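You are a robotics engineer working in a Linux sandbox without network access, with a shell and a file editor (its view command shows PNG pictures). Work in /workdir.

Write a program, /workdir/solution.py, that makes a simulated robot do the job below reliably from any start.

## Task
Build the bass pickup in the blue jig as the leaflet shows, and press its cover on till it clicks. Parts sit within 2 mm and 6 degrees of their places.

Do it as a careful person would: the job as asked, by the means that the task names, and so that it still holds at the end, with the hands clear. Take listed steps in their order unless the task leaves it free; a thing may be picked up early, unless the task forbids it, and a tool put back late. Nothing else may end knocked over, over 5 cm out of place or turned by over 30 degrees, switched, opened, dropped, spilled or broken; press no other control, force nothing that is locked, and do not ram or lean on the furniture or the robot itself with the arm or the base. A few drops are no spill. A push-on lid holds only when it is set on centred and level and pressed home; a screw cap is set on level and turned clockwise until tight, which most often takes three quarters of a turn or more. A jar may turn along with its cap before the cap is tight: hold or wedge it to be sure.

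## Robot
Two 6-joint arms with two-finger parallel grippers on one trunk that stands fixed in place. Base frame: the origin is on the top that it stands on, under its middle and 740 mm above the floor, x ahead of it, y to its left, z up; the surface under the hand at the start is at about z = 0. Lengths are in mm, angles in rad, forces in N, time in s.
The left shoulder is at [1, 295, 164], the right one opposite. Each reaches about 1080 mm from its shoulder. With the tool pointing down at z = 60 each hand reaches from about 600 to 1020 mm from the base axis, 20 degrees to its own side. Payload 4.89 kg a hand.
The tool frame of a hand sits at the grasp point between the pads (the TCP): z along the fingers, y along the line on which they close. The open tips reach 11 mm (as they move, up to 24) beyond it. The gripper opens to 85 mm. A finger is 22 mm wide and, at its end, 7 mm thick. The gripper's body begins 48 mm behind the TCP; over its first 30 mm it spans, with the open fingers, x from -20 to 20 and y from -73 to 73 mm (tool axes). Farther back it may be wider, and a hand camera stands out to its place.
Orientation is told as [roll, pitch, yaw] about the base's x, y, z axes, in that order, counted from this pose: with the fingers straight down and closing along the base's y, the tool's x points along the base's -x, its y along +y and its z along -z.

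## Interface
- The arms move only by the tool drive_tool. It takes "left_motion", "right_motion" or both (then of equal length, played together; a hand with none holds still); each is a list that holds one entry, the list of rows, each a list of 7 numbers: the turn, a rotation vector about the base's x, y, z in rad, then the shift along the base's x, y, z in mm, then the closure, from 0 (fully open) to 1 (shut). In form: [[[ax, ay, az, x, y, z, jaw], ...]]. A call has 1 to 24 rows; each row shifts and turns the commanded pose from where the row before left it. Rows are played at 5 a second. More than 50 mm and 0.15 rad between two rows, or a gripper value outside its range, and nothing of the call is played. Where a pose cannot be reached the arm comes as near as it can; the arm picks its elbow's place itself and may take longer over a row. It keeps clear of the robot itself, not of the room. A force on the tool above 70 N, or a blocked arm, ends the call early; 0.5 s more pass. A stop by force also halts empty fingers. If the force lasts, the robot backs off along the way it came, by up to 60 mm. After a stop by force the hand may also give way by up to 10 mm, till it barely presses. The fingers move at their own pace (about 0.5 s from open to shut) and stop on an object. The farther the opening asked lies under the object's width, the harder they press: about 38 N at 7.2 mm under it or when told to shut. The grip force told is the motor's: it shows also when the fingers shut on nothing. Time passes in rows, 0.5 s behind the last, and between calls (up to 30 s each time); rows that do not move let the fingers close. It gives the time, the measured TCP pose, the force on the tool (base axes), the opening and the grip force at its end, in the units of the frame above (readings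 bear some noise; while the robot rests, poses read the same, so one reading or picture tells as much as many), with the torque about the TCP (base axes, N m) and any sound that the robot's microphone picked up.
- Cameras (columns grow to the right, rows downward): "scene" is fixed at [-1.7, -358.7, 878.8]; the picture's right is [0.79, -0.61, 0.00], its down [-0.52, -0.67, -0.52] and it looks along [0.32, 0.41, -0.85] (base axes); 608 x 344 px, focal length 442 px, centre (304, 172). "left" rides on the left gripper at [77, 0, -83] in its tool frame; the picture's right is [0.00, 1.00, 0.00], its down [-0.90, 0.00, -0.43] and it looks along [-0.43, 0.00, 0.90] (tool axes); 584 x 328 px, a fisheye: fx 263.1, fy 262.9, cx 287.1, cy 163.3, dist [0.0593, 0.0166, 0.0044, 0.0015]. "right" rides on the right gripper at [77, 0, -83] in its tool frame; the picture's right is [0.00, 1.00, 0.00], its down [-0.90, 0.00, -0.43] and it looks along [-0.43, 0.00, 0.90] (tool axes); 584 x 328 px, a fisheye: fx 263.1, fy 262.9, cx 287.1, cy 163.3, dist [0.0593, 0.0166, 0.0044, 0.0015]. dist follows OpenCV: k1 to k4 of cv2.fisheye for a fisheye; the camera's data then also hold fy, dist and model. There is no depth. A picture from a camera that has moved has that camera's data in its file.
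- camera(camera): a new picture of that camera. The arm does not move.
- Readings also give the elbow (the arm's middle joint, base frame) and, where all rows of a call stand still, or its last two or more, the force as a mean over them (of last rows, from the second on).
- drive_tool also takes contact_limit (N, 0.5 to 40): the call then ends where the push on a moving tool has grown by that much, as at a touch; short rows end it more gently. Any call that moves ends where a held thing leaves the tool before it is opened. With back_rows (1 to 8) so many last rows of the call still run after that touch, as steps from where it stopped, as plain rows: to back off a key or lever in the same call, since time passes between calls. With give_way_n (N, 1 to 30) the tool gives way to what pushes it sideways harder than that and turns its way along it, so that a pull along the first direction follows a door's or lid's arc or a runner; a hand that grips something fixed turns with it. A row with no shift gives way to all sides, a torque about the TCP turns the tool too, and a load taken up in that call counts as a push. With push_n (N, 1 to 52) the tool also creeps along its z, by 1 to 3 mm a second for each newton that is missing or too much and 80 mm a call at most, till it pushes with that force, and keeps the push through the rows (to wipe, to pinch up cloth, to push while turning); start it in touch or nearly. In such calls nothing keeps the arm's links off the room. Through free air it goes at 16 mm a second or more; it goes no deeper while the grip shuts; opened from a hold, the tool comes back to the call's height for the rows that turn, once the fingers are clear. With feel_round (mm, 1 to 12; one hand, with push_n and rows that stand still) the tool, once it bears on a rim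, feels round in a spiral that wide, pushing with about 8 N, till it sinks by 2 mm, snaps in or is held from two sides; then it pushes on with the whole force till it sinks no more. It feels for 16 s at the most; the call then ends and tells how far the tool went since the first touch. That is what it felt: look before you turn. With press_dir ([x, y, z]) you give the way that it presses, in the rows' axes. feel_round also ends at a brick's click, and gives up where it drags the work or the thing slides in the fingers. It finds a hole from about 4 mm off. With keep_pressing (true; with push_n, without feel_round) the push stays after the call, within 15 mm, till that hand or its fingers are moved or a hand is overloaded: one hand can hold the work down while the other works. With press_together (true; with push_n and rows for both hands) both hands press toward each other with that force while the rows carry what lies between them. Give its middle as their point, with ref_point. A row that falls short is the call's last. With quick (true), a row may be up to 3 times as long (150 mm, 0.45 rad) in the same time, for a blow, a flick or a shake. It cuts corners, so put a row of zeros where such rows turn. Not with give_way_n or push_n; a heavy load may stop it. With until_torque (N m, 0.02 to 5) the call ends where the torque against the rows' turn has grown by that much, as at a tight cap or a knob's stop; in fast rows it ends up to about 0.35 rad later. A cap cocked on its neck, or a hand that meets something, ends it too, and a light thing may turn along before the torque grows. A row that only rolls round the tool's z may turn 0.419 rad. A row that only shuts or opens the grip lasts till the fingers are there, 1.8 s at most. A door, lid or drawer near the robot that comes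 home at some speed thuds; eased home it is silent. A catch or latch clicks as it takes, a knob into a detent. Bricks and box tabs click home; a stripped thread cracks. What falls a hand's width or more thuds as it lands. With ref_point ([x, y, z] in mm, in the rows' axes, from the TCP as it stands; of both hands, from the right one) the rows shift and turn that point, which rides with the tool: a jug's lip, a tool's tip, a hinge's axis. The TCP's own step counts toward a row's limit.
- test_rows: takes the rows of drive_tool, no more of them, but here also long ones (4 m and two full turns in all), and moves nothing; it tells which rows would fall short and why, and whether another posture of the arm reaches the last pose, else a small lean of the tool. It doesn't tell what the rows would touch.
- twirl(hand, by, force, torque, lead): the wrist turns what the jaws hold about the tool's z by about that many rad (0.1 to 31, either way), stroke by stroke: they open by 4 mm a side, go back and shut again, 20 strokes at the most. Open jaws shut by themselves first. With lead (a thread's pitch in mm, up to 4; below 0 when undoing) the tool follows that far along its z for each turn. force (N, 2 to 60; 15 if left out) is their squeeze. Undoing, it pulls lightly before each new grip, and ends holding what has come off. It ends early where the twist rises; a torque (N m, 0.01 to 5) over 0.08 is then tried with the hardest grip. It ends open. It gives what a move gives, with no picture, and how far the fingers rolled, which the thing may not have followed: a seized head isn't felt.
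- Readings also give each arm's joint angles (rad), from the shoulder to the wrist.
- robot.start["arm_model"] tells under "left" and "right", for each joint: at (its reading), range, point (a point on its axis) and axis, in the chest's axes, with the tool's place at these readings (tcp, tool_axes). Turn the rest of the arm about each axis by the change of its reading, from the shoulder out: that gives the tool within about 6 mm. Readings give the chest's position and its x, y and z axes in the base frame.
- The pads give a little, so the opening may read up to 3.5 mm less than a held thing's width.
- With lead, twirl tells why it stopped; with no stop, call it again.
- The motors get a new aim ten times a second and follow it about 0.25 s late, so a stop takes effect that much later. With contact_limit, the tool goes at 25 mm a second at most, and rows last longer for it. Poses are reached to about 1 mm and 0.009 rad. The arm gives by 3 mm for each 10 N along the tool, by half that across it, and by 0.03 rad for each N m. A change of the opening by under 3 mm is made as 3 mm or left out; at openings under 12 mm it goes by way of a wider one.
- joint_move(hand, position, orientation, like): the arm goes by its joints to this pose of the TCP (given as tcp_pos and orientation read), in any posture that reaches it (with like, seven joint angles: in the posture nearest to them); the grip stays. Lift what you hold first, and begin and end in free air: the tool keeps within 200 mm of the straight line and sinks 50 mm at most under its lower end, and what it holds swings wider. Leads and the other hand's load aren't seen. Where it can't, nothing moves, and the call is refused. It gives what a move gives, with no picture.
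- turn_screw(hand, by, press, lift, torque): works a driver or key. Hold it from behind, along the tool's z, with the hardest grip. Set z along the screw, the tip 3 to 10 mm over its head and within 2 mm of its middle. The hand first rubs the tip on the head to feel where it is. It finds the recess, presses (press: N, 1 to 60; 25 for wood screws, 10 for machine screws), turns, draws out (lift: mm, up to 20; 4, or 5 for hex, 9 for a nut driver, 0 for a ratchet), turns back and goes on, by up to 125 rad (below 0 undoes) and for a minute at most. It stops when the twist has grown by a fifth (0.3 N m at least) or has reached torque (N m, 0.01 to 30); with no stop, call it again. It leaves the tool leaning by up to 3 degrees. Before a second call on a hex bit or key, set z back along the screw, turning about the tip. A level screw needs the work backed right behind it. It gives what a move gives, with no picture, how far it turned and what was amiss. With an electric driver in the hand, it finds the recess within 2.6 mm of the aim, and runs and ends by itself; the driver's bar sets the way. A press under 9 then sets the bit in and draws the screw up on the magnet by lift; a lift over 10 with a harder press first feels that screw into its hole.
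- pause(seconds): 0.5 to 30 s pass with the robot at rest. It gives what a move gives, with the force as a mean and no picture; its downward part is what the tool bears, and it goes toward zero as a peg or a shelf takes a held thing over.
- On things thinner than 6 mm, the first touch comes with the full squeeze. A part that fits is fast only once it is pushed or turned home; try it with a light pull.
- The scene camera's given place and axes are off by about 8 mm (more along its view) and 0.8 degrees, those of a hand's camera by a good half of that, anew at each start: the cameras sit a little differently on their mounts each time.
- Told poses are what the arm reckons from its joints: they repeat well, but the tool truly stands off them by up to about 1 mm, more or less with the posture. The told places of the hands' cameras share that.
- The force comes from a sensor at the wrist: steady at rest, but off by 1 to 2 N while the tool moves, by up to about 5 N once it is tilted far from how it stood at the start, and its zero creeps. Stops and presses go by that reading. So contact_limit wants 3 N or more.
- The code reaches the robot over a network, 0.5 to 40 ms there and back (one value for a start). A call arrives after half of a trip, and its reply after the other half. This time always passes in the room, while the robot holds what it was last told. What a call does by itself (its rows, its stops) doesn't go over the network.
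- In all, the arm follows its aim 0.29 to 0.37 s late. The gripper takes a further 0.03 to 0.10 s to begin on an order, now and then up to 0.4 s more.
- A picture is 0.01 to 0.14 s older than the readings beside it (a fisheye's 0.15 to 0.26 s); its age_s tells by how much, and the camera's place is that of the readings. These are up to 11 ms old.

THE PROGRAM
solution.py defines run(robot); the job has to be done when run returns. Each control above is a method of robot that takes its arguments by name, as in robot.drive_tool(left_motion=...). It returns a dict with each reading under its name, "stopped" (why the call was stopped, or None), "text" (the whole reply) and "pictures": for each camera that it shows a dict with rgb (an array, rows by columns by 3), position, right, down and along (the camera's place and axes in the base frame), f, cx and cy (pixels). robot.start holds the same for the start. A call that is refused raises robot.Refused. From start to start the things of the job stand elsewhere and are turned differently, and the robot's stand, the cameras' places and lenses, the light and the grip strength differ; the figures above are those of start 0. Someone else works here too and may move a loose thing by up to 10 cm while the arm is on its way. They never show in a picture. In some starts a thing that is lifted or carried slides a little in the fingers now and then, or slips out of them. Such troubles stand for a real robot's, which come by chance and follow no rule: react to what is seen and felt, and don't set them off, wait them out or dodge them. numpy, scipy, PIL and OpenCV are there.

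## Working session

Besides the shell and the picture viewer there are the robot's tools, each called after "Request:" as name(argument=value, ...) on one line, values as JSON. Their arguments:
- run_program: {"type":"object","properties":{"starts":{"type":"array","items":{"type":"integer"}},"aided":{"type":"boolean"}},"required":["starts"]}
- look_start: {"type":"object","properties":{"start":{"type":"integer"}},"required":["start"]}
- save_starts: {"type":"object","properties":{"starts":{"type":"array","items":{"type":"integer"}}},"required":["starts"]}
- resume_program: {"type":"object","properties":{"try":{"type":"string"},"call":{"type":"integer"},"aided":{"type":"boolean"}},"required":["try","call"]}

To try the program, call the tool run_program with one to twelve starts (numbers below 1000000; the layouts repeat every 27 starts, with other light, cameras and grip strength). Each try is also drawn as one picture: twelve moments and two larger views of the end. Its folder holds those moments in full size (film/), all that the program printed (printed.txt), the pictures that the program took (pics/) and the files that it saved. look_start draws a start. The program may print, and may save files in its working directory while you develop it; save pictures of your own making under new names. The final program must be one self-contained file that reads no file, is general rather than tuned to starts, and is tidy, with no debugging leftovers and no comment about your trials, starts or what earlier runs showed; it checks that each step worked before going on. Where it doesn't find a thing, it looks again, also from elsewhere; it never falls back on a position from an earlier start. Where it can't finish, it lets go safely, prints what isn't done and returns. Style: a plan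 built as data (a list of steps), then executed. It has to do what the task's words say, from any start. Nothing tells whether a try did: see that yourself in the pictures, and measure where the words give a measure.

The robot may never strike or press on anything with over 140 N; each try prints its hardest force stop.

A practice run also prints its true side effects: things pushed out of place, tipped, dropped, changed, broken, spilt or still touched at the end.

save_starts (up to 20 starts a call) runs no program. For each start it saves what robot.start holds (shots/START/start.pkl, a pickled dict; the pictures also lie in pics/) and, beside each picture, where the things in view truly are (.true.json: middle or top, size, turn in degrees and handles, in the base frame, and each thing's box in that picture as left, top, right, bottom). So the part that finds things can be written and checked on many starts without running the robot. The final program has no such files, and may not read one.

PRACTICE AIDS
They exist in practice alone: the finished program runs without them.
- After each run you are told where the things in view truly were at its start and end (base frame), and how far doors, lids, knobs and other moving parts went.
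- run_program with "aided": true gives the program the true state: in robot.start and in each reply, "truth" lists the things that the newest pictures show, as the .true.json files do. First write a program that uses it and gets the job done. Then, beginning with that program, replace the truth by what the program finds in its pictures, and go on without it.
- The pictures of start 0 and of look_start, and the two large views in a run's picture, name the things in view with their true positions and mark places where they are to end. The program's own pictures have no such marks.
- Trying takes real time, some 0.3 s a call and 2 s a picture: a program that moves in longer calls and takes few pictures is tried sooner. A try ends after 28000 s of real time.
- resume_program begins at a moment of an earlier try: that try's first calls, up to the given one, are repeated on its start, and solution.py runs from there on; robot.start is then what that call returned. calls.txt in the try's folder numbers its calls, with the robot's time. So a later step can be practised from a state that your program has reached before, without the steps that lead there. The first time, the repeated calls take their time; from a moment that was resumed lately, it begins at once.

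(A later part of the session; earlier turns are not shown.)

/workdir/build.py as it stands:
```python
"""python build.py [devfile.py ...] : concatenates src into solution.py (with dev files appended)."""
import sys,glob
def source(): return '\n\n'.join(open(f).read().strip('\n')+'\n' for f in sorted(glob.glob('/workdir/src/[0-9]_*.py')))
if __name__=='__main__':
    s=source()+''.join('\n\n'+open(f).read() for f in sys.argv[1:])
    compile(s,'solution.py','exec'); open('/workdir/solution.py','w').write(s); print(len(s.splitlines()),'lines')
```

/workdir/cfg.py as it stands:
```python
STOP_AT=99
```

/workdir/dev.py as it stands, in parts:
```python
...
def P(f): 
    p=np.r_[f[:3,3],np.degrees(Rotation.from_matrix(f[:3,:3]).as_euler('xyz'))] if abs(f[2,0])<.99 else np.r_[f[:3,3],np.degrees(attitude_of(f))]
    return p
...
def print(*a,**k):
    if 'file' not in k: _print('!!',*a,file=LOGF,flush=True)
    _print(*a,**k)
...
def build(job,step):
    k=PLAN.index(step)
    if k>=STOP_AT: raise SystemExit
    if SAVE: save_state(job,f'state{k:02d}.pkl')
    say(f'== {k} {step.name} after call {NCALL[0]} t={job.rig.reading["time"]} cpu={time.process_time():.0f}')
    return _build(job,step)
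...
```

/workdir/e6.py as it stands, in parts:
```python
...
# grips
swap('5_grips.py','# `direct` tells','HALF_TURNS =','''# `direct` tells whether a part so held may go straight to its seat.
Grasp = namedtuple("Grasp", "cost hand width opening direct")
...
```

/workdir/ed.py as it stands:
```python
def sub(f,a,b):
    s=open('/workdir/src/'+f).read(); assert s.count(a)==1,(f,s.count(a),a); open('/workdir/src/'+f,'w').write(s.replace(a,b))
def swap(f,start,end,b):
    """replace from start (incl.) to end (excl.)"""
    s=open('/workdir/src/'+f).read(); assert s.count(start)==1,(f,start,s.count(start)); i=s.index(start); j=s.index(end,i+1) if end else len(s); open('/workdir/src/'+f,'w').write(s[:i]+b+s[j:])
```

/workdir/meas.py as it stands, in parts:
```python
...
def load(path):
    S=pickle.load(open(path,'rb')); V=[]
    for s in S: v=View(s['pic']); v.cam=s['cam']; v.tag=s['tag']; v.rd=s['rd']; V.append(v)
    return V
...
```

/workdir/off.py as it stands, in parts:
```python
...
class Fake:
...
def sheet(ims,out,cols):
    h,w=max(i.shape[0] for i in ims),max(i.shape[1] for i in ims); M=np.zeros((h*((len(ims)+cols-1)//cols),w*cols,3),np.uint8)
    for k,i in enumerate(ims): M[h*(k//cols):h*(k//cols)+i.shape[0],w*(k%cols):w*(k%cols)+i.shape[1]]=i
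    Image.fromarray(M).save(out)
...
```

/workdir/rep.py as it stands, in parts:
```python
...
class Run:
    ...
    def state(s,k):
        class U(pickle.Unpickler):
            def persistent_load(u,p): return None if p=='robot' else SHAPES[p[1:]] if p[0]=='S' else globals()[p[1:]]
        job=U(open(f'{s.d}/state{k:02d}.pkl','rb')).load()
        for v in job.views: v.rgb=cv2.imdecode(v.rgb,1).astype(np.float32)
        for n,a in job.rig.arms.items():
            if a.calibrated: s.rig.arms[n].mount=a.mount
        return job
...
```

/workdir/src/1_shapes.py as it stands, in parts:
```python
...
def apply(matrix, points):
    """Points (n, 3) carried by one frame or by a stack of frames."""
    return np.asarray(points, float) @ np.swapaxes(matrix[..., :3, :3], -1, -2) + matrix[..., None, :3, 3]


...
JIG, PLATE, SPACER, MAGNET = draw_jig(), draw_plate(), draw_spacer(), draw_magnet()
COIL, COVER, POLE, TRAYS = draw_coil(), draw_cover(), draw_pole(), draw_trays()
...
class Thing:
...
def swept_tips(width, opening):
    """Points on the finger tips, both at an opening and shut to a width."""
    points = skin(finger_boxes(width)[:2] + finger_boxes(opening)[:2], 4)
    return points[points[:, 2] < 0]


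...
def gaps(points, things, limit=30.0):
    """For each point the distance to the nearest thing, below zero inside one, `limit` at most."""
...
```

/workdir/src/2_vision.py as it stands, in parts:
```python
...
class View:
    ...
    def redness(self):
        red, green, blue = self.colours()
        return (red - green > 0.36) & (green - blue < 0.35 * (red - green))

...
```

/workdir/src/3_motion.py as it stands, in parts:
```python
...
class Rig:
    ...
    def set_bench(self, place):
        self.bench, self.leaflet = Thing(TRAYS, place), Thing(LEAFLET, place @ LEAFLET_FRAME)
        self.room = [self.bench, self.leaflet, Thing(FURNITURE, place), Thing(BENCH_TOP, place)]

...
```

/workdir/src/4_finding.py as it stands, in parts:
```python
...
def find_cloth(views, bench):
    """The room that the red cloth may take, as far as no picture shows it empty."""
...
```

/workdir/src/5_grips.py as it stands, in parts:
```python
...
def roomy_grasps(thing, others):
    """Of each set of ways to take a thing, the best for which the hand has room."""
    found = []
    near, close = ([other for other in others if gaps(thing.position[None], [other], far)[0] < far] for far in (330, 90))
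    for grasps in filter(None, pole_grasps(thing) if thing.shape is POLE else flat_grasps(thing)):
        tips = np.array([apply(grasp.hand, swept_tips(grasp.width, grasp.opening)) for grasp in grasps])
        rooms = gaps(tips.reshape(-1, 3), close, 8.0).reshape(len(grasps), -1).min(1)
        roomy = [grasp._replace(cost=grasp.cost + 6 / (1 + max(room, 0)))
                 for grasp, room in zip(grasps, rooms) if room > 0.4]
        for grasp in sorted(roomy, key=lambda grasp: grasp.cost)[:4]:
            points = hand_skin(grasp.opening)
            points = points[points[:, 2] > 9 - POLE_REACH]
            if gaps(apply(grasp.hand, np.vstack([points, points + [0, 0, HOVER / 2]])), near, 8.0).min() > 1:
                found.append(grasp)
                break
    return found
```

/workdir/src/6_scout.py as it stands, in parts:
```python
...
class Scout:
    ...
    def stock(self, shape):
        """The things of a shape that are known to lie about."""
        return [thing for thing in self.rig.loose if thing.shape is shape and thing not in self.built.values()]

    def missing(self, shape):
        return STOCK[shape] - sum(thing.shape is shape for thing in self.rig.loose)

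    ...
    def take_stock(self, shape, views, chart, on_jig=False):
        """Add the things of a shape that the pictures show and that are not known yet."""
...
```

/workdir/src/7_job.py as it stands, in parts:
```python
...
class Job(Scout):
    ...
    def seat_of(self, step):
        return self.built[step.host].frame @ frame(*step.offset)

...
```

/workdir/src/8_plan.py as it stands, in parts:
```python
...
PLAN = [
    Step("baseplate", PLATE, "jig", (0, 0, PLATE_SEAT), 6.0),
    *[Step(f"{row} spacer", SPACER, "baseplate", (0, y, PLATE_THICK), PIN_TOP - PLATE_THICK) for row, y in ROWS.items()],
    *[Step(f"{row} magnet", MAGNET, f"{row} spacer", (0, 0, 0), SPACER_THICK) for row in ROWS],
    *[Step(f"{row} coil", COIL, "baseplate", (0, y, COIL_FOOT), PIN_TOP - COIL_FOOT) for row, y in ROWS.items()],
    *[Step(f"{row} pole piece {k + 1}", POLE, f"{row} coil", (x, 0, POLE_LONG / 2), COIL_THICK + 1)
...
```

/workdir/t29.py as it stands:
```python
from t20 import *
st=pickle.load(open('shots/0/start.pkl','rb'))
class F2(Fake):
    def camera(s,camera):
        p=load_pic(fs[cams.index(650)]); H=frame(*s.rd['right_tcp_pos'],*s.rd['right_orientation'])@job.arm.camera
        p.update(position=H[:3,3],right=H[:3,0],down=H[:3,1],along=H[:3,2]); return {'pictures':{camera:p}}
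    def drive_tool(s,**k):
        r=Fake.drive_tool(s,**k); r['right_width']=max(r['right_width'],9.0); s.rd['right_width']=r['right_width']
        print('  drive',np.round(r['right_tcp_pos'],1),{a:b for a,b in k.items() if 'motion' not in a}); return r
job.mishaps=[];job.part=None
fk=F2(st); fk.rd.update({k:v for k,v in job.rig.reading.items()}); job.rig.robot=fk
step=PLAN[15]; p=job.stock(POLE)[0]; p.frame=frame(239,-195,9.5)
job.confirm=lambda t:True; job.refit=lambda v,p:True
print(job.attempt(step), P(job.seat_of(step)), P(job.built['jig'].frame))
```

```bash
cd /workdir && cat > t49.py <<'EOF'
from rep import *
# replay the whole survey (finding only) on recorded tours
for d in ['016_start%d'%k for k in (58,64,68,74,75,77,78)]+['014_start%d'%k for k in (1,7,12,19)]:
    R=Run(d); old=R.state(0); t=time.time()
    first=int([l for l in open(R.d+'/log.txt') if l.startswith('== 0')][0].split('after call')[1].split()[0])
    V=[R.V(c) for c in R.cams if c<=first]; views=V[7:19]
    s=object.__new__(Scout); s.rig=R.rig; s.rig.set_bench(old.rig.bench.frame); s.arm=s.rig.arms['right']; s.mishaps=[]
    s.built={'jig':Thing(JIG,old.built['jig'].frame)}; s.rig.loose=[s.built['jig']]
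    cl=find_cloth(views,s.rig.bench); oc=[x for x in old.rig.loose if x.shape.name=='cloth']
    out=''
    for shape in (COVER,PLATE,SPACER,COIL,MAGNET):
        s.take_stock(shape,views,None)
        for th in s.stock(shape):
            o=[x for x in old.rig.loose if x.shape is shape]
            e=min((th.position-x.position for x in o),key=norm) if o else th.position
            out+=f' {shape.name[:4]}{np.round(e,1) if norm(e)>0.8 else "."}'
        out+=' MISSING '*s.missing(shape)
    print(d,out,'cloth',[np.r_[c.shape.low,c.shape.high].round() for c in cl+oc],round(time.time()-t))
EOF
python t49.py 2>&1 | cut -c1-330; python t29.py | tail -5
```

```text
016_start58  cove. base. spac. spac. coil. coil. magn. magn[-0.  -0.4  0.7] cloth [array([ 418., -438.,    0.,  562., -378.,   90.]), array([ 418., -618.,    0.,  574., -390.,  114.])] 19
016_start64  cove[-0.7  0.2  0.5] base. spac. spac. coil. coil. magn. magn. cloth [array([ 369., -429.,    0.,  537., -177.,  138.])] 18
016_start68  cove. base. spac. spac. coil. coil. magn. magn. cloth [array([ 367., -422.,    0.,  523., -182.,  138.]), array([ 367., -422.,    0.,  523., -182.,  138.])] 19
016_start74  cove. base. spac. spac. coil. coil. magn. magn. cloth [array([ 419., -479.,    0.,  611., -227.,  138.]), array([ 419., -479.,    0.,  575., -227.,  138.])] 18
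016_start75  cove. base. spac. spac. coil. coil. magn. magn. cloth [array([ 419., -300.,    0.,  575., -228.,   90.]), array([ 419., -480.,    0.,  575., -240.,  138.])] 19
016_start77  cove. base. spac. spac. coil. coil. magn. magn. cloth [array([ 369., -430.,    0.,  537., -178.,  138.]), array([ 369., -430.,    0.,  537., -190.,  138.])] 18
016_start78  cove. base. spac. spac. coil. coil. magn. magn. cloth [array([ 368., -213.,    0.,  512., -177.,   66.]), array([ 368., -429.,    0.,  536., -177.,  114.])] 18
014_start1  cove. base. spac. spac. coil. coil. magn. magn. cloth [array([ 418., -467.,    0.,  586., -227.,  138.]), array([ 418., -467.,    0.,  574., -239.,  138.])] 17
014_start7  cove. base. spac. spac. coil. coil. magn. magn. cloth [array([ 418., -729.,    0.,  610., -477.,  138.]), array([ 418., -729.,    0.,  586., -489.,  138.])] 17
014_start12  cove. base. spac. spac. coil. coil. magn. magn. cloth [array([ 418., -467.,    0.,  598., -227.,  138.]), array([ 418., -467.,    0.,  598., -227.,  138.])] 17
014_start19  cove. base. spac. spac. coil. coil. magn. magn. cloth [array([ 369., -417.,    0.,  537., -177.,  138.]), array([ 369., -417.,    0.,  537., -177.,  138.])] 17
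  drive [ 239.1 -195.3   38.4] {'contact_limit': 4.0}
  drive [ 239.1 -195.3   38.4] {}
  drive [ 239.1 -195.3   46.4] {}
  drive [ 239.1 -195.3   78.4] {}
  drive [ 325.7 -146.4  115.6] {}Traceback (most recent call last):
  File "/workdir/t29.py", line 14, in <module>
    print(job.attempt(step), P(job.seat_of(step)), P(job.built['jig'].frame))
          ~~~~~~~~~~~^^^^^^
  File "<string>", line 1858, in attempt
  File "<string>", line 1814, in place
  File "<string>", line 1699, in gauge_pole
  File "<string>", line 1326, in look
  File "<string>", line 894, in look
AttributeError: 'Arm' object has no attribute 'pictures'
```

```bash
cd /workdir && cat > t50.py <<'EOF'
from rep import *
ims=[]
for d in ['016_start78','016_start75','016_start58']:
    R=Run(d); V=[R.V(c) for c in R.cams[7:19]]
    for v in sorted(V,key=lambda v:-v.redness().sum())[:3]:
        im=v.rgb.astype(np.uint8).copy(); m=v.redness(); e=m^ndimage.binary_erosion(m); im[e]=(0,255,0); ims.append(im)
sheet(ims,'v/a.png',3)
EOF
python t50.py; diff <(grep -A4 "def redness" src_old4/2_vision.py) <(grep -A3 "def redness" src/2_vision.py)
```

```text
2,3c2,3
<         red, green, blue = np.moveaxis(np.log(cv2.GaussianBlur(self.rgb, (0, 0), 1) + 8), 2, 0)
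<         return (red - green > 0.45) & (green - blue < 0.4 * (red - green))
---
>         red, green, blue = self.colours()
>         return (red - green > 0.36) & (green - blue < 0.35 * (red - green))
5d4
<     def without(self, grounds, things):
```

View /workdir/v/a.png

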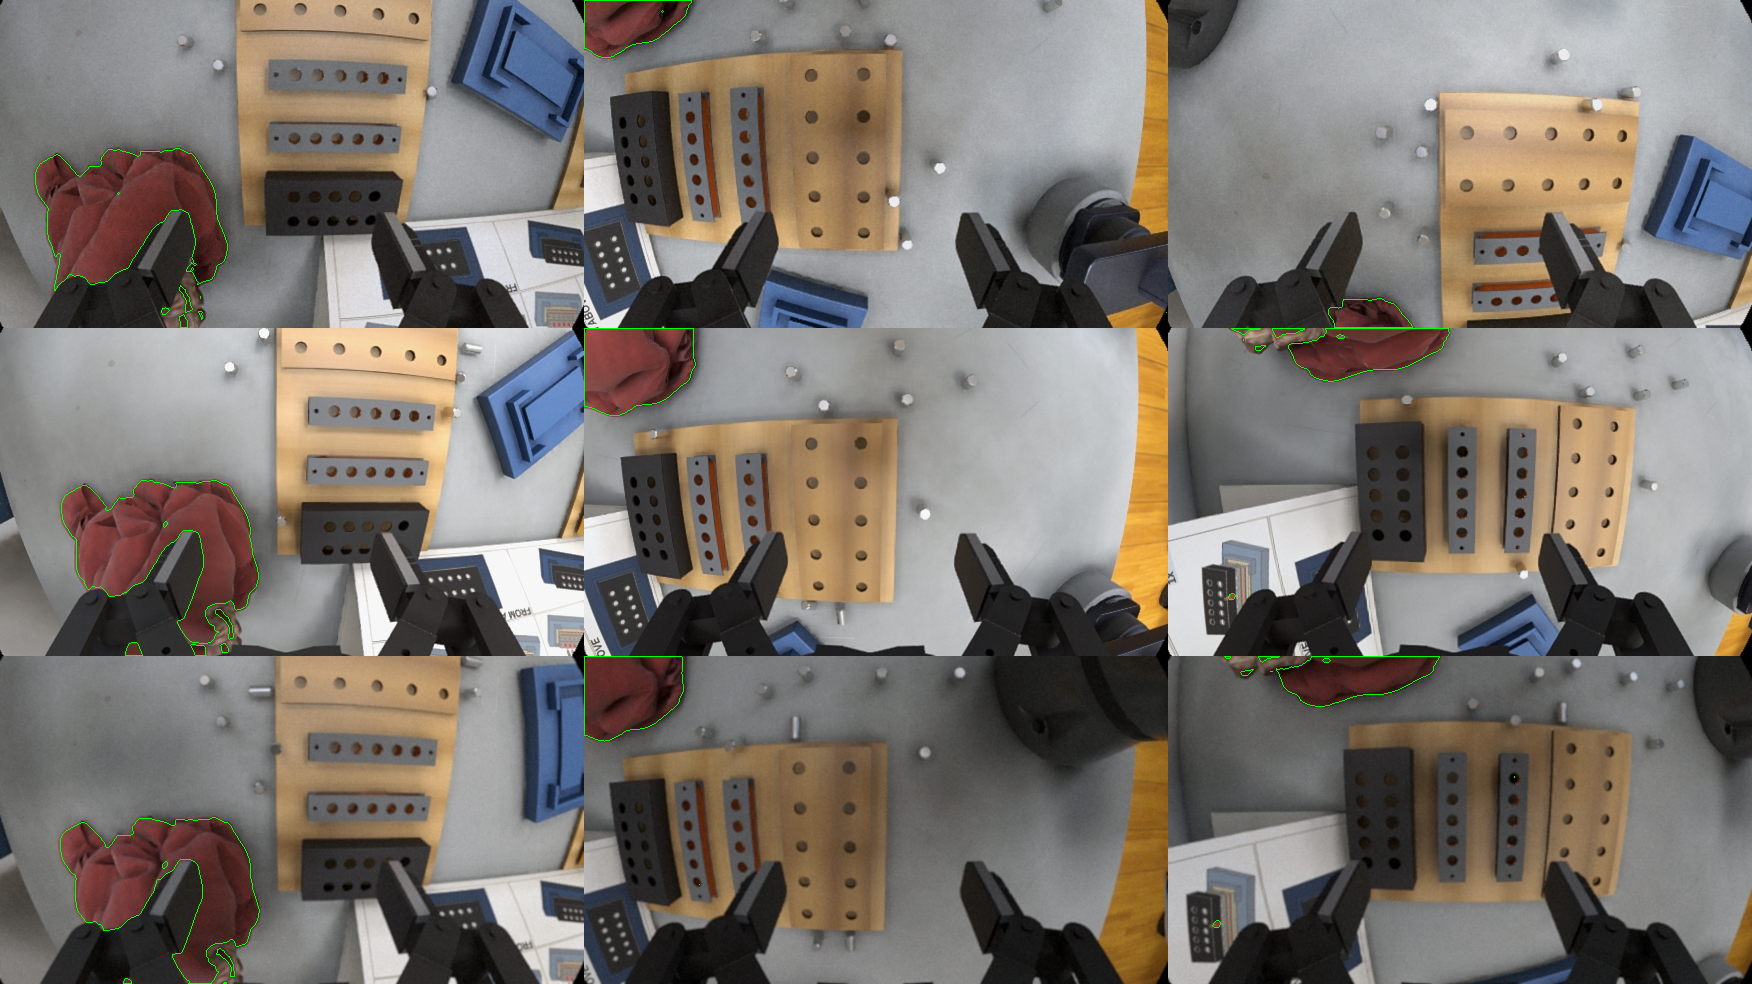

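```bash
cd /workdir && sed -i 's/^job.mishaps=\[\];job.part=None/job.mishaps=[];job.part=None\nfor a in job.rig.arms.values(): a.pictures=5; a.tint=np.ones(3,np.float32)/' t29.py && python t29.py | tail -8; python -m pyflakes solution.py 2>&1 | head
```

```text
  drive [ 364.7 -155.1   73.6] {}
  drive [ 364.6 -155.2   85.6] {}
  drive [ 364.6 -155.2  103.6] {}
  drive [ 364.6 -155.2  123.6] {}
  drive [ 364.9 -154.8  123.6] {}
  drive [ 364.9 -154.8   89.6] {'contact_limit': 5}
  drive [ 364.9 -154.8   75.6] {'contact_limit': 10}
  drive [ 364.9 -154.8  101.6] {}
python3.13: No module named pyflakes
Traceback (most recent call last):
  File "/workdir/t29.py", line 15, in <module>
    print(job.attempt(step), P(job.seat_of(step)), P(job.built['jig'].frame))
          ~~~~~~~~~~~^^^^^^
  File "<string>", line 1860, in attempt
off.Trouble: the pole piece is not in its seat
```

Request:
run_program(starts=[101,91])

```text
start 101: the program ran to its end; ended at 101 s after 63 calls; force stops 0; side effects: none; picture: runs/017_start101/film.png
truly, at the start (base frame, mm): blue pickup jig middle [307.0, 85.0, 17.0], turned 47.0 degrees; brass baseplate middle [505.0, 378.0, 17.0], turned 140.0 degrees; white spacer frame middle [347.0, 290.0, 18.0], turned -90.0 degrees; grey magnet bar middle [265.0, 290.0, 18.0], turned -90.0 degrees; copper-wound coil middle [353.0, -120.0, 15.0], turned -90.0 degrees; white spacer frame middle [391.0, 290.0, 18.0], turned -90.0 degrees; grey magnet bar middle [307.0, 290.0, 18.0], turned -90.0 degrees; copper-wound coil middle [405.0, -120.0, 15.0], turned -90.0 degrees; steel pole piece middle [330.0, -45.0, 18.0], turned 165.0 degrees; steel pole piece middle [260.0, -88.0, 18.0], turned -180.0 degrees; steel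 pole piece middle [123.0, -225.0, 10.0], turned -72.0 degrees; steel pole piece middle [195.0, -225.0, 10.0], turned -12.0 degrees; steel pole piece middle [198.0, -184.0, 10.0], turned 12.0 degrees; steel pole piece middle [425.0, -25.0, 10.0], turned 83.0 degrees; steel pole piece middle [384.0, -213.0, 10.0], turned -8.0 degrees; steel pole piece middle [240.0, -256.0, 10.0], turned -4.0 degrees
truly, at the end (base frame, mm): blue pickup jig middle [307.0, 85.0, 17.0], turned 47.0 degrees; brass baseplate middle [505.0, 378.0, 17.0], turned 140.0 degrees; white spacer frame middle [347.0, 290.0, 18.0], turned -90.0 degrees; grey magnet bar middle [265.0, 290.0, 18.0], turned -90.0 degrees; copper-wound coil middle [353.0, -120.0, 15.0], turned -90.0 degrees; white spacer frame middle [391.0, 290.0, 18.0], turned -90.0 degrees; grey magnet bar middle [307.0, 290.0, 18.0], turned -90.0 degrees; copper-wound coil middle [405.0, -120.0, 15.0], turned -90.0 degrees; steel pole piece middle [330.0, -45.0, 18.0], turned 165.0 degrees; steel pole piece middle [260.0, -88.0, 18.0], turned -180.0 degrees; steel pole piece middle [123.0, -225.0, 10.0], turned -72.0 degrees; steel pole piece middle [195.0, -225.0, 10.0], turned -12.0 degrees; steel pole piece middle [198.0, -184.0, 10.0], turned 12.0 degrees; steel pole piece middle [425.0, -25.0, 10.0], turned 83.0 degrees; steel pole piece middle [384.0, -213.0, 10.0], turned -8.0 degrees; steel pole piece middle [240.0, -256.0, 10.0], turned -4.0 degrees
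Not done: baseplate, far spacer, near spacer, far magnet, near magnet, far coil, near coil, far pole piece 1, far pole piece 2, far pole piece 3, far pole piece 4, far pole piece 5, near pole piece 1, near pole piece 2, near pole piece 3, near pole piece 4, near pole piece 5, cover
n array element with a sequence. The requested array has an inhomogeneous shape after 1 dimensions. The detected shape was (2,) + inhomogeneous part.

start 91: the program ran to its end; ended at 104 s after 69 calls; force stops 0; side effects: none; picture: runs/017_start91/film.png
truly, at the start (base frame, mm): blue pickup jig middle [250.0, 140.0, 17.0], turned 126.0 degrees; brass baseplate middle [410.0, 340.0, 25.0], turned -90.0 degrees; white spacer frame middle [297.0, 340.0, 18.0], turned -90.0 degrees; grey magnet bar middle [215.0, 340.0, 18.0], turned -90.0 degrees; copper-wound coil middle [303.0, -70.0, 15.0], turned -90.0 degrees; white spacer frame middle [341.0, 340.0, 18.0], turned -90.0 degrees; grey magnet bar middle [257.0, 340.0, 18.0], turned -90.0 degrees; copper-wound coil middle [353.0, -39.0, 15.0], turned -96.0 degrees; steel pole piece middle [181.0, 6.0, 18.0], turned 81.0 degrees; steel pole piece middle [272.0, -9.0, 18.0], turned 159.0 degrees; steel pole piece middle [272.0, -62.0, 18.0], turned -23.0 degrees; steel pole piece middle [283.0, -218.0, 10.0], turned 138.0 degrees; steel pole piece middle [238.0, -211.0, 10.0], turned 53.0 degrees; steel pole piece middle [369.0, -146.0, 18.0], turned 78.0 degrees; steel pole piece middle [185.0, -18.0, 18.0], turned -30.0 degrees; steel pole piece middle [144.0, -183.0, 10.0], turned -2.0 degrees
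truly, at the end (base frame, mm): blue pickup jig middle [250.0, 140.0, 17.0], turned 126.0 degrees; brass baseplate middle [410.0, 340.0, 25.0], turned -90.0 degrees; white spacer frame middle [297.0, 340.0, 18.0], turned -90.0 degrees; grey magnet bar middle [215.0, 340.0, 18.0], turned -90.0 degrees; copper-wound coil middle [303.0, -70.0, 15.0], turned -90.0 degrees; white spacer frame middle [341.0, 340.0, 18.0], turned -90.0 degrees; grey magnet bar middle [257.0, 340.0, 18.0], turned -90.0 degrees; copper-wound coil middle [353.0, -39.0, 15.0], turned -96.0 degrees; steel pole piece middle [181.0, 6.0, 18.0], turned 81.0 degrees; steel pole piece middle [272.0, -9.0, 18.0], turned 159.0 degrees; steel pole piece middle [272.0, -62.0, 18.0], turned -23.0 degrees; steel pole piece middle [283.0, -218.0, 10.0], turned 138.0 degrees; steel pole piece middle [238.0, -211.0, 10.0], turned 53.0 degrees; steel pole piece middle [369.0, -146.0, 18.0], turned 78.0 degrees; steel pole piece middle [185.0, -18.0, 18.0], turned -30.0 degrees; steel pole piece middle [144.0, -183.0, 10.0], turned -2.0 degrees
Not done: baseplate, far spacer, near spacer, far magnet, near magnet, far coil, near coil, far pole piece 1, far pole piece 2, far pole piece 3, far pole piece 4, far pole piece 5, near pole piece 1, near pole piece 2, near pole piece 3, near pole piece 4, near pole piece 5, cover
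n array element with a sequence. The requested array has an inhomogeneous shape after 1 dimensions. The detected shape was (2,) + inhomogeneous part.
```

```bash
cd /workdir && tail -n 32 runs/017_start91/log.txt | cut -c1-200
```

```text
   pole piece [180.22   5.99  17.5    0.     0.     0.  ]
   pole piece [271.24 -62.16  17.5    0.     0.     0.  ]
   pole piece [ 283.07 -217.84    9.5     0.      0.      0.  ]
== 0 baseplate after call 67 t=98.3 cpu=27
!! Not done: baseplate, far spacer, near spacer, far magnet, near magnet, far coil, near coil, far pole piece 1, far pole piece 2, far pole piece 3, far pole piece 4, far pole piece 5, near pole piece
   #69 r n19 d [  32.01 -100.58  425.24]  -> [ 314.7 -284.9  500. ] [ 0 -5 -3] F [ 0.  -0.6  0.1] w 85.2  
Traceback (most recent call last):
  File "solution.py", line 2060, in run
    else: _run(spy)
          ~~~~^^^^^
  File "solution.py", line 1926, in run
    job.build(step)
    ~~~~~~~~~^^^^^^
  File "solution.py", line 2040, in build
    return _build(job,step)
  File "solution.py", line 1885, in build
    if (self.part and self.recover(step)) or self.attempt(step):
                                             ~~~~~~~~~~~~^^^^^^
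  File "solution.py", line 1849, in attempt
    thing, grasp = self.fetch(step)
                   ~~~~~~~~~~^^^^^^
  File "solution.py", line 1842, in fetch
    grasp = self.go_to_grasp(thing)
  File "solution.py", line 1993, in f
    r=old(self,*a,**k); after(self,r,*a); return r
  File "solution.py", line 1540, in go_to_grasp
    grasps = roomy_grasps(thing, rig.obstacles(thing))
  File "solution.py", line 1286, in roomy_grasps
    tips = np.array([apply(grasp.hand, swept_tips(grasp.width, grasp.opening)) for grasp in grasps])
ValueError: setting an array element with a sequence. The requested array has an inhomogeneous shape after 1 dimensions. The detected shape was (2,) + inhomogeneous part.

END calls 69 cpu 27 MB 360
```

```bash
cd /workdir && cat > e8.py <<'EOF'
from ed import *
swap('5_grips.py','        tips = np.array([apply(grasp.hand','        roomy = [','''        tips = [apply(grasp.hand, swept_tips(grasp.width, grasp.opening)) for grasp in grasps]
        rooms = np.minimum.reduceat(gaps(np.vstack(tips), close, 8.0), np.cumsum([0, *map(len, tips[:-1])]))
''')
EOF
python e8.py; cat > t51.py <<'EOF'
"""dry run of all steps with a fake robot, vision stubbed"""
from rep import *
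R=Run(sys.argv[1]); job=R.state(0); st=pickle.load(open('shots/0/start.pkl','rb'))
class F2(Fake):
    n=0
    def drive_tool(s,**k):
        r=Fake.drive_tool(s,**k); s.n+=1; n=job.arm.name
        w=getattr(job,'want',0)
        if k.get(n+'_motion') and abs(r[n+'_width']-(w-8))<0.01: r[n+'_width']=s.rd[n+'_width']=w
        if 'contact_limit' in k: pass
        return r
fk=F2(st); fk.rd.update(job.rig.reading); job.rig.robot=fk
job.confirm=lambda t:True; job.refit=lambda v,p:True; job.look=lambda:None; job.sight=lambda *a:True
job.watch_grip=job.gauge_pole=lambda:None; job.inspect=lambda *a:True
def check(step,thing): thing.frame=job.seat_of(step); return True
job.check_seat=check
for a in job.rig.arms.values(): a.calibrated=True
take=job.take
def t(thing,grasp): job.want=grasp.width; print('   ',job.arm.name,P(thing.frame),'hand',P(inv(thing.frame)@grasp.hand),grasp.width,grasp.opening,round(grasp.cost,1),grasp.direct); take(thing,grasp)
job.take=t
sd=job.set_down
def s(): sd(); print('    set down')
job.set_down=s
for step in PLAN:
    t0=time.time(); job.build(step); print(step.name,fk.n,round(time.time()-t0,1))
EOF
python t51.py 017_start101 2>&1 | cut -c1-200
```

```text
    left [503.91 377.41   6.63  11.69  -0.68 140.67] hand [ 49.     0.    29.77   0.     0.   180.  ] 27.6 39.6 6.7 True
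baseplate 19 0.2
    right [347.   291.04  14.04  -0.04  -0.2   90.06] hand [  0.     0.    26.23   0.     0.   180.  ] 24.0 36.0 0.8 True
far spacer 38 0.1
    right [391.08 291.1   13.99  -0.03   0.05  90.08] hand [ 0.   -0.   26.22  0.    0.    0.  ] 24.0 36.0 0.7 True
near spacer 55 0.1
    right [306.87 291.43  14.11   0.07  -0.07  90.01] hand [-0.   0.  26.5  0.   0.  -0. ] 12.0 24.0 0.7 True
far magnet 75 0.1
    right [264.83 291.35  14.14   0.09  -0.3   90.25] hand [-0.   0.  26.5  0.   0.   0. ] 12.0 24.0 0.7 True
near magnet 95 0.1
    right [ 353.67 -119.76    7.36   -0.02   -0.12   90.05] hand [ 0.    0.   31.93 -0.    0.    0.  ] 24.0 36.0 0.7 True
far coil 112 0.1
    right [ 405.74 -119.69    7.55    0.07   -0.14   90.09] hand [ 0.    0.   31.92 -0.    0.   -0.  ] 24.0 36.0 0.7 True
near coil 129 0.1
    right [330.61 -44.73  17.5    0.     0.     0.  ] hand [ 0.   0.  28.9  0.   0.  45. ] 9.5 20.5 0.9 True
far pole piece 1 146 0.8
    right [260.11 -87.91  17.5    0.     0.     0.  ] hand [ 0.   0.  28.9  0.   0.  45. ] 9.5 20.5 0.9 True
far pole piece 2 163 0.6
    right [425.61 -24.23   9.5    0.     0.     0.  ] hand [ 0.   0.  28.9  0.   0.  45. ] 9.5 20.5 1.1 True
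far pole piece 3 180 0.8
    right [ 200.61 -153.41    9.5     0.      0.      0.  ] hand [ 0.   0.  28.9  0.   0.  67.5] 9.5 20.5 0.9 True
far pole piece 4 197 0.6
    right [ 198.29 -183.73    9.5     0.      0.      0.  ] hand [ 4.06  4.06 28.32  0.   11.46 45.  ] 9.5 20.5 2.8 True
far pole piece 5 214 0.7
    right [ 384.29 -213.23    9.5     0.      0.      0.  ] hand [ 0.   0.  28.9  0.   0.  90. ] 9.5 20.5 1.1 True
near pole piece 1 231 1.1
    right [ 234.11 -223.41    9.5     0.      0.      0.  ] hand [ 0.    5.74 28.32  0.   11.46 90.  ] 9.5 20.5 2.8 True
near pole piece 2 248 0.6
    right [ 194.94 -224.91    9.5     0.      0.      0.  ] hand [ 4.06  4.06 28.32  0.   11.46 45.  ] 9.5 20.5 2.8 True
near pole piece 3 265 0.5
    right [ 240.79 -255.56    9.5     0.      0.      0.  ] hand [ 4.06  4.06 28.32  0.   11.46 45.  ] 9.5 20.5 2.8 True
near pole piece 4 282 0.4
    right [ 123.29 -225.56    9.5     0.      0.      0.  ] hand [ 8.12  8.12 23.77 -0.   25.78 45.  ] 9.5 20.5 12.1 False
    set down
    right [ 190.1  -124.9     9.5     0.      0.     45.08] hand [ 0.    0.   28.9   0.    0.   -0.08] 9.5 20.5 0.9 True
near pole piece 5 312 0.8
    right [ 467.84 -119.67    7.97   -0.01    0.39   89.88] hand [-0.   -0.   30.55 -0.    0.   -0.  ] 56.6 63.1 3.4 True
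cover 330 0.1
```

```bash
cd /workdir && python build.py dev.py cfg.py
```

```text
2067 lines
```

Request:
run_program(starts=[101,91,99,105])

```text
start 101: the program ran to its end; ended at 871 s after 596 calls; force stops 0; side effects: none; picture: runs/018_start101/film.png
truly, at the start (base frame, mm): blue pickup jig middle [307.0, 85.0, 17.0], turned 47.0 degrees; brass baseplate middle [505.0, 378.0, 17.0], turned 140.0 degrees; white spacer frame middle [347.0, 290.0, 18.0], turned -90.0 degrees; grey magnet bar middle [265.0, 290.0, 18.0], turned -90.0 degrees; copper-wound coil middle [353.0, -120.0, 15.0], turned -90.0 degrees; white spacer frame middle [391.0, 290.0, 18.0], turned -90.0 degrees; grey magnet bar middle [307.0, 290.0, 18.0], turned -90.0 degrees; copper-wound coil middle [405.0, -120.0, 15.0], turned -90.0 degrees; steel pole piece middle [330.0, -45.0, 18.0], turned 165.0 degrees; steel pole piece middle [260.0, -88.0, 18.0], turned -180.0 degrees; steel pole piece middle [123.0, -225.0, 10.0], turned -72.0 degrees; steel pole piece middle [195.0, -225.0, 10.0], turned -12.0 degrees; steel pole piece middle [198.0, -184.0, 10.0], turned 12.0 degrees; steel pole piece middle [425.0, -25.0, 10.0], turned 83.0 degrees; steel pole piece middle [384.0, -213.0, 10.0], turned -8.0 degrees; steel pole piece middle [240.0, -256.0, 10.0], turned -4.0 degrees
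truly, at the end (base frame, mm): blue pickup jig middle [307.0, 85.0, 17.0], turned 47.0 degrees; brass baseplate middle [307.0, 86.0, 38.0], turned -133.0 degrees; white spacer frame middle [298.0, 95.0, 34.0], turned 47.0 degrees; grey magnet bar middle [317.0, 77.0, 34.0], turned -134.0 degrees; copper-wound coil middle [298.0, 95.0, 43.0], turned -133.0 degrees; white spacer frame middle [317.0, 77.0, 34.0], turned -133.0 degrees; copper-wound coil middle [317.0, 77.0, 43.0], turned -133.0 degrees; steel pole piece middle [274.0, 69.0, 46.0], turned 170.0 degrees; steel pole piece middle [286.0, 82.0, 46.0], turned -178.0 degrees; steel pole piece middle [299.0, 95.0, 46.0], turned 83.0 degrees; steel pole piece middle [292.0, 52.0, 46.0], turned -52.0 degrees; black pickup cover middle [307.0, 86.0, 42.0], turned -133.0 degrees
The pickup is built and its cover is on.

start 91: the program ran to its end; ended at 768 s after 550 calls; force stops 0; side effects: none; picture: runs/018_start91/film.png
truly, at the start (base frame, mm): blue pickup jig middle [250.0, 140.0, 17.0], turned 126.0 degrees; brass baseplate middle [410.0, 340.0, 25.0], turned -90.0 degrees; white spacer frame middle [297.0, 340.0, 18.0], turned -90.0 degrees; grey magnet bar middle [215.0, 340.0, 18.0], turned -90.0 degrees; copper-wound coil middle [303.0, -70.0, 15.0], turned -90.0 degrees; white spacer frame middle [341.0, 340.0, 18.0], turned -90.0 degrees; grey magnet bar middle [257.0, 340.0, 18.0], turned -90.0 degrees; copper-wound coil middle [353.0, -39.0, 15.0], turned -96.0 degrees; steel pole piece middle [181.0, 6.0, 18.0], turned 81.0 degrees; steel pole piece middle [272.0, -9.0, 18.0], turned 159.0 degrees; steel pole piece middle [272.0, -62.0, 18.0], turned -23.0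 degrees; steel pole piece middle [283.0, -218.0, 10.0], turned 138.0 degrees; steel pole piece middle [238.0, -211.0, 10.0], turned 53.0 degrees; steel pole piece middle [369.0, -146.0, 18.0], turned 78.0 degrees; steel pole piece middle [185.0, -18.0, 18.0], turned -30.0 degrees; steel pole piece middle [144.0, -183.0, 10.0], turned -2.0 degrees
truly, at the end (base frame, mm): blue pickup jig middle [250.0, 140.0, 17.0], turned 126.0 degrees; brass baseplate middle [250.0, 139.0, 38.0], turned -54.0 degrees; white spacer frame middle [240.0, 132.0, 34.0], turned -54.0 degrees; grey magnet bar middle [241.0, 132.0, 34.0], turned -54.0 degrees; copper-wound coil middle [260.0, 147.0, 43.0], turned -54.0 degrees; white spacer frame middle [260.0, 147.0, 34.0], turned -54.0 degrees; grey magnet bar middle [261.0, 147.0, 34.0], turned -54.0 degrees; copper-wound coil middle [240.0, 132.0, 43.0], turned -54.0 degrees; steel pole piece middle [251.0, 118.0, 46.0], turned 92.0 degrees; steel pole piece middle [262.0, 103.0, 46.0], turned 150.0 degrees; steel pole piece middle [229.0, 147.0, 46.0], turned -19.0 degrees; steel pole piece middle [239.0, 176.0, 46.0], turned 138.0 degrees; steel pole piece middle [250.0, 161.0, 46.0], turned 48.0 degrees; steel pole piece middle [282.0, 118.0, 46.0], turned 70.0 degrees; steel pole piece middle [240.0, 132.0, 46.0], turned -41.0 degrees; steel pole piece middle [260.0, 147.0, 46.0], turned -12.0 degrees
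far spacer: the spacer slipped out of the fingers
The pickup is built and its cover is on.

start 99: the program ran to its end; ended at 993 s after 701 calls; force stops 0; side effects: none; picture: runs/018_start99/film.png
truly, at the start (base frame, mm): blue pickup jig middle [310.0, 135.0, 17.0], turned -90.0 degrees; brass baseplate middle [449.0, 416.0, 18.0], turned -13.0 degrees; white spacer frame middle [297.0, 340.0, 18.0], turned -90.0 degrees; grey magnet bar middle [215.0, 340.0, 18.0], turned -90.0 degrees; copper-wound coil middle [303.0, -70.0, 15.0], turned -90.0 degrees; white spacer frame middle [341.0, 340.0, 18.0], turned -90.0 degrees; grey magnet bar middle [257.0, 340.0, 18.0], turned -90.0 degrees; copper-wound coil middle [355.0, -70.0, 15.0], turned -90.0 degrees; steel pole piece middle [244.0, 24.0, 10.0], turned -149.0 degrees; steel pole piece middle [315.0, -161.0, 10.0], turned 176.0 degrees; steel pole piece middle [148.0, -131.0, 10.0], turned -159.0 degrees; steel pole piece middle [233.0, -215.0, 10.0], turned -121.0 degrees; steel pole piece middle [153.0, -82.0, 10.0], turned -105.0 degrees; steel pole piece middle [154.0, -52.0, 10.0], turned -39.0 degrees; steel pole piece middle [329.0, 25.0, 5.0], turned -180.0 degrees; steel pole piece middle [250.0, -70.0, 18.0], turned -180.0 degrees
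truly, at the end (base frame, mm): blue pickup jig middle [310.0, 135.0, 17.0], turned -90.0 degrees; brass baseplate middle [310.0, 135.0, 38.0], turned -90.0 degrees; white spacer frame middle [297.0, 135.0, 34.0], turned -90.0 degrees; grey magnet bar middle [297.0, 135.0, 34.0], turned -90.0 degrees; copper-wound coil middle [322.0, 134.0, 43.0], turned -90.0 degrees; white spacer frame middle [323.0, 135.0, 34.0], turned -90.0 degrees; grey magnet bar middle [323.0, 136.0, 34.0], turned -90.0 degrees; copper-wound coil middle [297.0, 135.0, 43.0], turned -90.0 degrees; steel pole piece middle [322.0, 171.0, 46.0], turned -147.0 degrees; steel pole piece middle [297.0, 98.0, 46.0], turned -78.0 degrees; steel pole piece middle [322.0, 153.0, 46.0], turned -180.0 degrees; steel pole piece middle [323.0, 117.0, 46.0], turned -68.0 degrees; black pickup cover middle [310.0, 135.0, 42.0], turned -90.0 degrees
baseplate: the baseplate slipped out of the fingers
near pole piece 5: the pole piece slipped out of the fingers
The pickup is built and its cover is on.

start 105: the program ran to its end; ended at 453 s after 318 calls; force stops 0; side effects: none; picture: runs/018_start105/film.png
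truly, at the start (base frame, mm): blue pickup jig middle [278.0, 138.0, 17.0], turned 73.0 degrees; brass baseplate middle [466.0, 394.0, 18.0], turned 178.0 degrees; white spacer frame middle [297.0, 340.0, 18.0], turned -90.0 degrees; grey magnet bar middle [215.0, 340.0, 18.0], turned -90.0 degrees; copper-wound coil middle [303.0, -70.0, 15.0], turned -90.0 degrees; white spacer frame middle [341.0, 340.0, 18.0], turned -90.0 degrees; grey magnet bar middle [257.0, 340.0, 18.0], turned -90.0 degrees; copper-wound coil middle [355.0, -70.0, 15.0], turned -90.0 degrees; steel pole piece middle [173.0, 3.0, 10.0], turned -39.0 degrees; steel pole piece middle [294.0, -168.0, 10.0], turned 171.0 degrees; steel pole piece middle [209.0, -196.0, 10.0], turned 175.0 degrees; steel pole piece middle [150.0, -63.0, 10.0], turned 160.0 degrees; steel pole piece middle [44.0, -209.0, 10.0], turned -19.0 degrees; steel pole piece middle [186.0, -39.0, 18.0], turned -62.0 degrees; steel pole piece middle [313.0, 19.0, 10.0], turned 30.0 degrees; steel pole piece middle [272.0, -198.0, 10.0], turned 127.0 degrees
truly, at the end (base frame, mm): blue pickup jig middle [278.0, 138.0, 17.0], turned 73.0 degrees; brass baseplate middle [279.0, 138.0, 38.0], turned -107.0 degrees; white spacer frame middle [268.0, 142.0, 34.0], turned -107.0 degrees; grey magnet bar middle [291.0, 135.0, 34.0], turned -107.0 degrees; copper-wound coil middle [314.0, 35.0, 12.0], turned -129.0 degrees; white spacer frame middle [291.0, 134.0, 34.0], turned -107.0 degrees; grey magnet bar middle [268.0, 141.0, 34.0], turned -107.0 degrees; copper-wound coil middle [267.0, 141.0, 43.0], turned -107.0 degrees; steel pole piece middle [173.0, 3.0, 10.0], turned -39.0 degrees; steel pole piece middle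 [150.0, -63.0, 10.0], turned 160.0 degrees; steel pole piece middle [186.0, -39.0, 18.0], turned -62.0 degrees; steel pole piece middle [441.0, 140.0, 5.0], turned -136.0 degrees; black pickup cover middle [417.0, -70.0, 19.0], turned -90.0 degrees
far coil: the coil slipped out of the fingers
far coil: the coil slipped out of the fingers
Stopped: there is no coil that a hand can take
Not done: near coil, far pole piece 1, far pole piece 2, far pole piece 3, far pole piece 4, far pole piece 5, near pole piece 1, near pole piece 2, near pole piece 3, near pole piece 4, near pole piece 5, cover
```

```bash
cd /workdir; python summ.py runs/018; sed -n '/^== 5/,$p' runs/018_start105/log.txt | cut -c1-220 | grep -v "^   #.* n[0-9]* d .* F \[[-0-9. ]*\] w 8[45]" | head -120
```

```text
018_start91 last step 17 END calls 550 cpu 68 MB 358 | 
      [far spacer: the spacer slipped out of the fingers] 9feel 10feel 11look? 13look? 15feel 16feel 17slide[0.18 0.84] 17feel 17:snap 
      [The pickup is built and its cover is on.]
018_start99 last step 17 END calls 701 cpu 87 MB 351 | 0L 
      [baseplate: the baseplate slipped out of the fingers] 0search(m0) 0L 9g-1.08 12feel 16sd 
      [near pole piece 5: the pole piece slipped out of the fingers] 16search(m0) 16sd 16sd 17:snap 
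      [The pickup is built and its cover is on.]
018_start101 last step 17 END calls 596 cpu 68 MB 362 | 0L 0slide[0.77 0.77] 0slide[0.71 0.77] 0tamp[ 2.98  2.88 -0.52] 7feel 9feel 11look? 13g-1.64 16sd 17:snap 
      [The pickup is built and its cover is on.]
018_start105 last step 6 END calls 318 cpu 42 MB 352 | 0L 0slide[0.77 0.71] 0slide[0.84 0.84] 
      [far coil: the coil slipped out of the fingers] 5search(m0) 
      [far coil: the coil slipped out of the fingers] 5search(m0) 
      [Stopped: there is no coil that a hand can take] 
      [Not done: near coil, far pole piece 1, far pole piece 2, far pole piece 3, far pole piece 4, far pole piece 5, near pole piece 1, near pole piece 2, near pole piece 3, near pole piece 4, near pole piece 5, cover]
== 5 far coil after call 246 t=356.6 cpu=38
   #248 r n7 d [  11.98 -204.27  -22.26]  -> [302.8 -71.   84.1] [  -2    7 1566] F [0.  0.5 0.6] w 36.0  
 grasp right at [303.25 -70.27   7.21  -0.28   0.22  89.91] cost 0.8 [303.1  -70.15  39.13  -0.28   0.22  89.91] 24.0 36.0 True
 confirm #249 coil True [302.63 -70.27   7.35  -0.28   0.14  89.91] 1.0
   #250 r n1 d [ -0.33   0.15 -19.85]  -> [303.  -70.5  64.1] [  -2    7 1566] F [-0.1  0.1  0.3] w 36.0  
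   #251 r n5 d [ -0.05   0.07 -17.95] co=5 -> [302.8 -70.6  46. ] [  -2    7 1566] F [ 0.  -0.1  0.5] w 36.0  
   #252 r n6 d [-0.02  0.11 -6.92] co=4.0 -> [302.5 -69.9  39.2] [ -11    3 1566] F [0.1 0.3 0.3] w 36.0  
   #253 r n1 d [0. 0. 0.]  -> [302.5 -69.9  39.3] [  -7   -2 1574] F [0.1 0.5 0.2] w 24.0  
   #254 r n3 d [0. 0. 8.]  -> [302.2 -70.2  46.9] [  -7   -4 1574] F [ 0.2  0.4 -0.4] w 24.0  
   #255 r n3 d [ 0.  0. 32.]  -> [302.2 -70.1  78.9] [  -5   -3 1574] F [ 0.   0.6 -0.6] w 24.0  
   #257 r n9 d [-34.61 212.37  23.56]  -> [272.1 117.3 100.4] [  -2    1 1305] F [-0.2  0.4  0.4] w 16.0 stopped in row 7 (right hand): the held thing left the tool; the commanded pose is now the measured one 
!! far coil: the coil slipped out of the fingers
   #258 r n3 d [ 0.  0. 25.]  -> [271.8 117.7 125.2] [  -2    1 1304] F [-0.1  0.2  0.1] w 16.0  
 search coil [271.87 116.88  68.45] missing 0 [array([313.54,  34.62,   6.05,  -3.41,   4.87,  50.8 ])]
 grasp right at [313.54  34.62   6.05  -3.41   4.87  50.8 ] NONE
   #270 r n5 d [ 63.09 -98.58 -35.66]  -> [355.3 -69.6  83.3] [    2    -2 -1569] F [-0.2  0.4  0.5] w 36.4  
 grasp right at [355.33 -70.34   7.06  -0.2    0.12  89.82] cost 0.8 [355.22 -70.27  38.99   0.2   -0.12 -90.18] 24.0 36.0 True
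 confirm #271 coil True [354.88 -71.17   7.17  -0.2    0.17  89.9 ] 0.98
   #272 r n1 d [ -0.63  -1.   -19.69]  -> [355.1 -70.8  64.2] [    2    -3 -1569] F [-0.1  0.7  0.5] w 36.4  
   #273 r n5 d [ -0.11  -0.11 -18.03] co=5 -> [355.1 -71.   45.8] [    2    -2 -1569] F [0.  0.6 0.6] w 36.4  
   #274 r n6 d [-0.13 -0.04 -6.91] co=4.0 -> [355.  -70.6  38.6] [    2    -2 -1569] F [-0.2  0.4  0.5] w 36.4  
   #275 r n1 d [0. 0. 0.]  -> [355.  -70.6  38.7] [    2    -2 -1578] F [-0.1  0.6  0.5] w 24.0  
   #276 r n3 d [0. 0. 8.]  -> [355.1 -70.6  47.6] [    2    -2 -1578] F [0.2 0.7 0.1] w 17.6  
!! far coil: the coil slipped out of the fingers
   #277 r n3 d [ 0.  0. 25.]  -> [355.1 -70.6  47.7] [    2    -2 -1578] F [-0.4  0.2  0.3] w 16.0 stopped in row 1 (right hand): the held thing left the tool; the commanded pose is now the measured one 
 search coil [355.33 -71.17  16.07] missing 0 [array([355.  , -70.48,   8.07,  -0.03,  -0.16,  89.49])]
 grasp right at [313.54  34.62   6.05  -3.41   4.87  50.8 ] NONE
   #289 r n4 d [-20.52  65.78 -23.14]  -> [354.6 -71.2  84. ] [    4     3 -1577] F [-0.1 -0.2  0.6] w 36.4  
 grasp right at [355.   -70.48   8.07  -0.03  -0.16  89.49] cost 0.7 [354.98 -70.57  40.     0.03   0.16 -90.51] 24.0 36.0 True
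 confirm #290 coil True [355.12 -70.51   8.15  -0.03  -0.13  89.54] 0.99
   #291 r n1 d [  0.07   0.21 -19.62]  -> [354.9 -71.1  64.6] [    2     3 -1577] F [-0.2  0.6  0.4] w 36.4  
   #292 r n5 d [  0.01   0.18 -17.86] co=5 -> [355.1 -70.9  47.4] [    2     3 -1577] F [0.2 0.4 0.5] w 36.4  
   #293 r n6 d [-0.05  0.11 -7.1 ] co=4.0 -> [354.5 -71.   40. ] [    4     3 -1577] F [0.1 0.6 0.8] w 36.4  
   #294 r n1 d [0. 0. 0.]  -> [354.6 -70.9  40. ] [    4     3 -1577] F [-0.1  0.2  1.2] w 24.0  
   #295 r n3 d [0. 0. 8.]  -> [354.6 -70.9  47.6] [    2     3 -1577] F [ 0.2  0.5 -0.2] w 24.0  
   #296 r n3 d [ 0.  0. 32.]  -> [354.5 -70.9  80.3] [    2     3 -1577] F [-0.1  0.1  0.2] w 24.0  
   #298 r n9 d [-87.37 212.63  22.52]  -> [267.  142.3 102.7] [   -4     0 -1869] F [-0.1  0.   0.1] w 24.0  
 sight #299 grip [ -0.51   0.02 -31.83   0.01  -0.09  -0.06] ag 0.85 jig [278.12 137.6   -0.21   0.01   0.01  72.81] 0.76 off seat [  1.48   0.55  34.35  -0.13  -0.07 179.93]
   #300 r n1 d [-0.33 -1.11 -8.07]  -> [267.2 140.7  94.3] [   -4     0 -1869] F [0.1 0.3 0.2] w 24.0  
   #301 r n4 d [-0.1   0.04 -7.93] co=6 -> [267.  140.9  86.9] [   -4     0 -1869] F [-0.2  0.5  0.2] w 24.0  
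 sight #302 grip [ -0.49  -0.02 -31.85   0.01  -0.12  -0.01] ag 0.86 jig [278.03 137.13  -0.12   0.01   0.01  72.86] 0.8 off seat [  0.48  -0.23  18.62  -0.12  -0.11 179.95]
   #303 r n2 d [-0.14 -0.56 -2.  ]  -> [266.2 140.5  84.4] [   -4     0 -1869] F [0.  0.6 0.3] w 24.0  
   #304 r n4 d [ 0.17 -0.06 -1.43] co=4.0 -> [267.3 140.1  83.4] [    3     5 -1869] F [-0.1  0.4 -0.1] w 24.0  
   #305 r n13 d [-0.16  0.06 -4.58] co=5 -> [267.2 140.6  79.6] [    2     3 -1869] F [-0.9  1.1  3.5] w 24.0  
   #306 r n13 d [  0.    0.  -11.2] co=5 -> [266.9 140.4  68.8] [    3     3 -1869] F [-0.1  0.1  3.2] w 24.0  
 insert True (0, 0) err [ 0.14 -0.11  0.36] [ 0.19  0.06 -0.02] lowest 0.0
   #307 r n1 d [0.   0.   0.67]  -> [266.9 140.4  68.8] [    3     3 -1869] F [-0.3  0.3  3.3] w 24.0  
   #308 r n2 d [0. 0. 0.]  -> [267.1 140.4  67.9] [    3     3 -1869] F [0.  0.4 1.1] w 32.4  
   #309 r n4 d [-0.02 -0.02 12.  ]  -> [266.8 140.1  80. ] [    3     3 -1869] F [0.  0.5 0.5] w 32.4  
   #310 r n1 d [ 0.  0. 18.]  -> [266.6 139.9  97.7] [    3     3 -1869] F [-0.2  0.5  0.4] w 32.4  
   #311 r n3 d [0.14 0.69 0.  ]  -> [266.3 140.9  97.6] [   -4    -3 -1869] F [-0.1  0.6  0.3] w 0.0  
   #312 r n4 d [  0.18  -0.02 -14.15] co=5 -> [267.5 141.7  84.1] [   -4    -3 -1869] F [-0.1  0.4  0.9] w 0.0  
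   #313 r n11 d [  0.     0.   -14.12] co=10 -> [267.6 141.5  73.6] [   -4    -1 -1869] F [-1.1 -1.   7.9] w 0.0  
   #314 r n3 d [ 0.  0. 26.]  -> [267.5 141.   96.2] [   -4    -3 -1869] F [-0.1  0.6  0.4] w 0.0  
 tamp True [-0.08]
 seat #316 True [-0.34 -0.19  0.    0.    0.   -0.08] 0.83
== 6 near coil after call 316 t=447.8 cpu=42
 grasp right at [313.54  34.62   6.05  -3.41   4.87  50.8 ] NONE
 grasp right at [313.54  34.62   6.05  -3.41   4.87  50.8 ] NONE
!! Stopped: there is no coil that a hand can take
!! Not done: near coil, far pole piece 1, far pole piece 2, far pole piece 3, far pole piece 4, far pole piece 5, near pole piece 1, near pole piece 2, near pole piece 3, near pole piece 4, near pole piece 5, cover
END calls 318 cpu 42 MB 352
```

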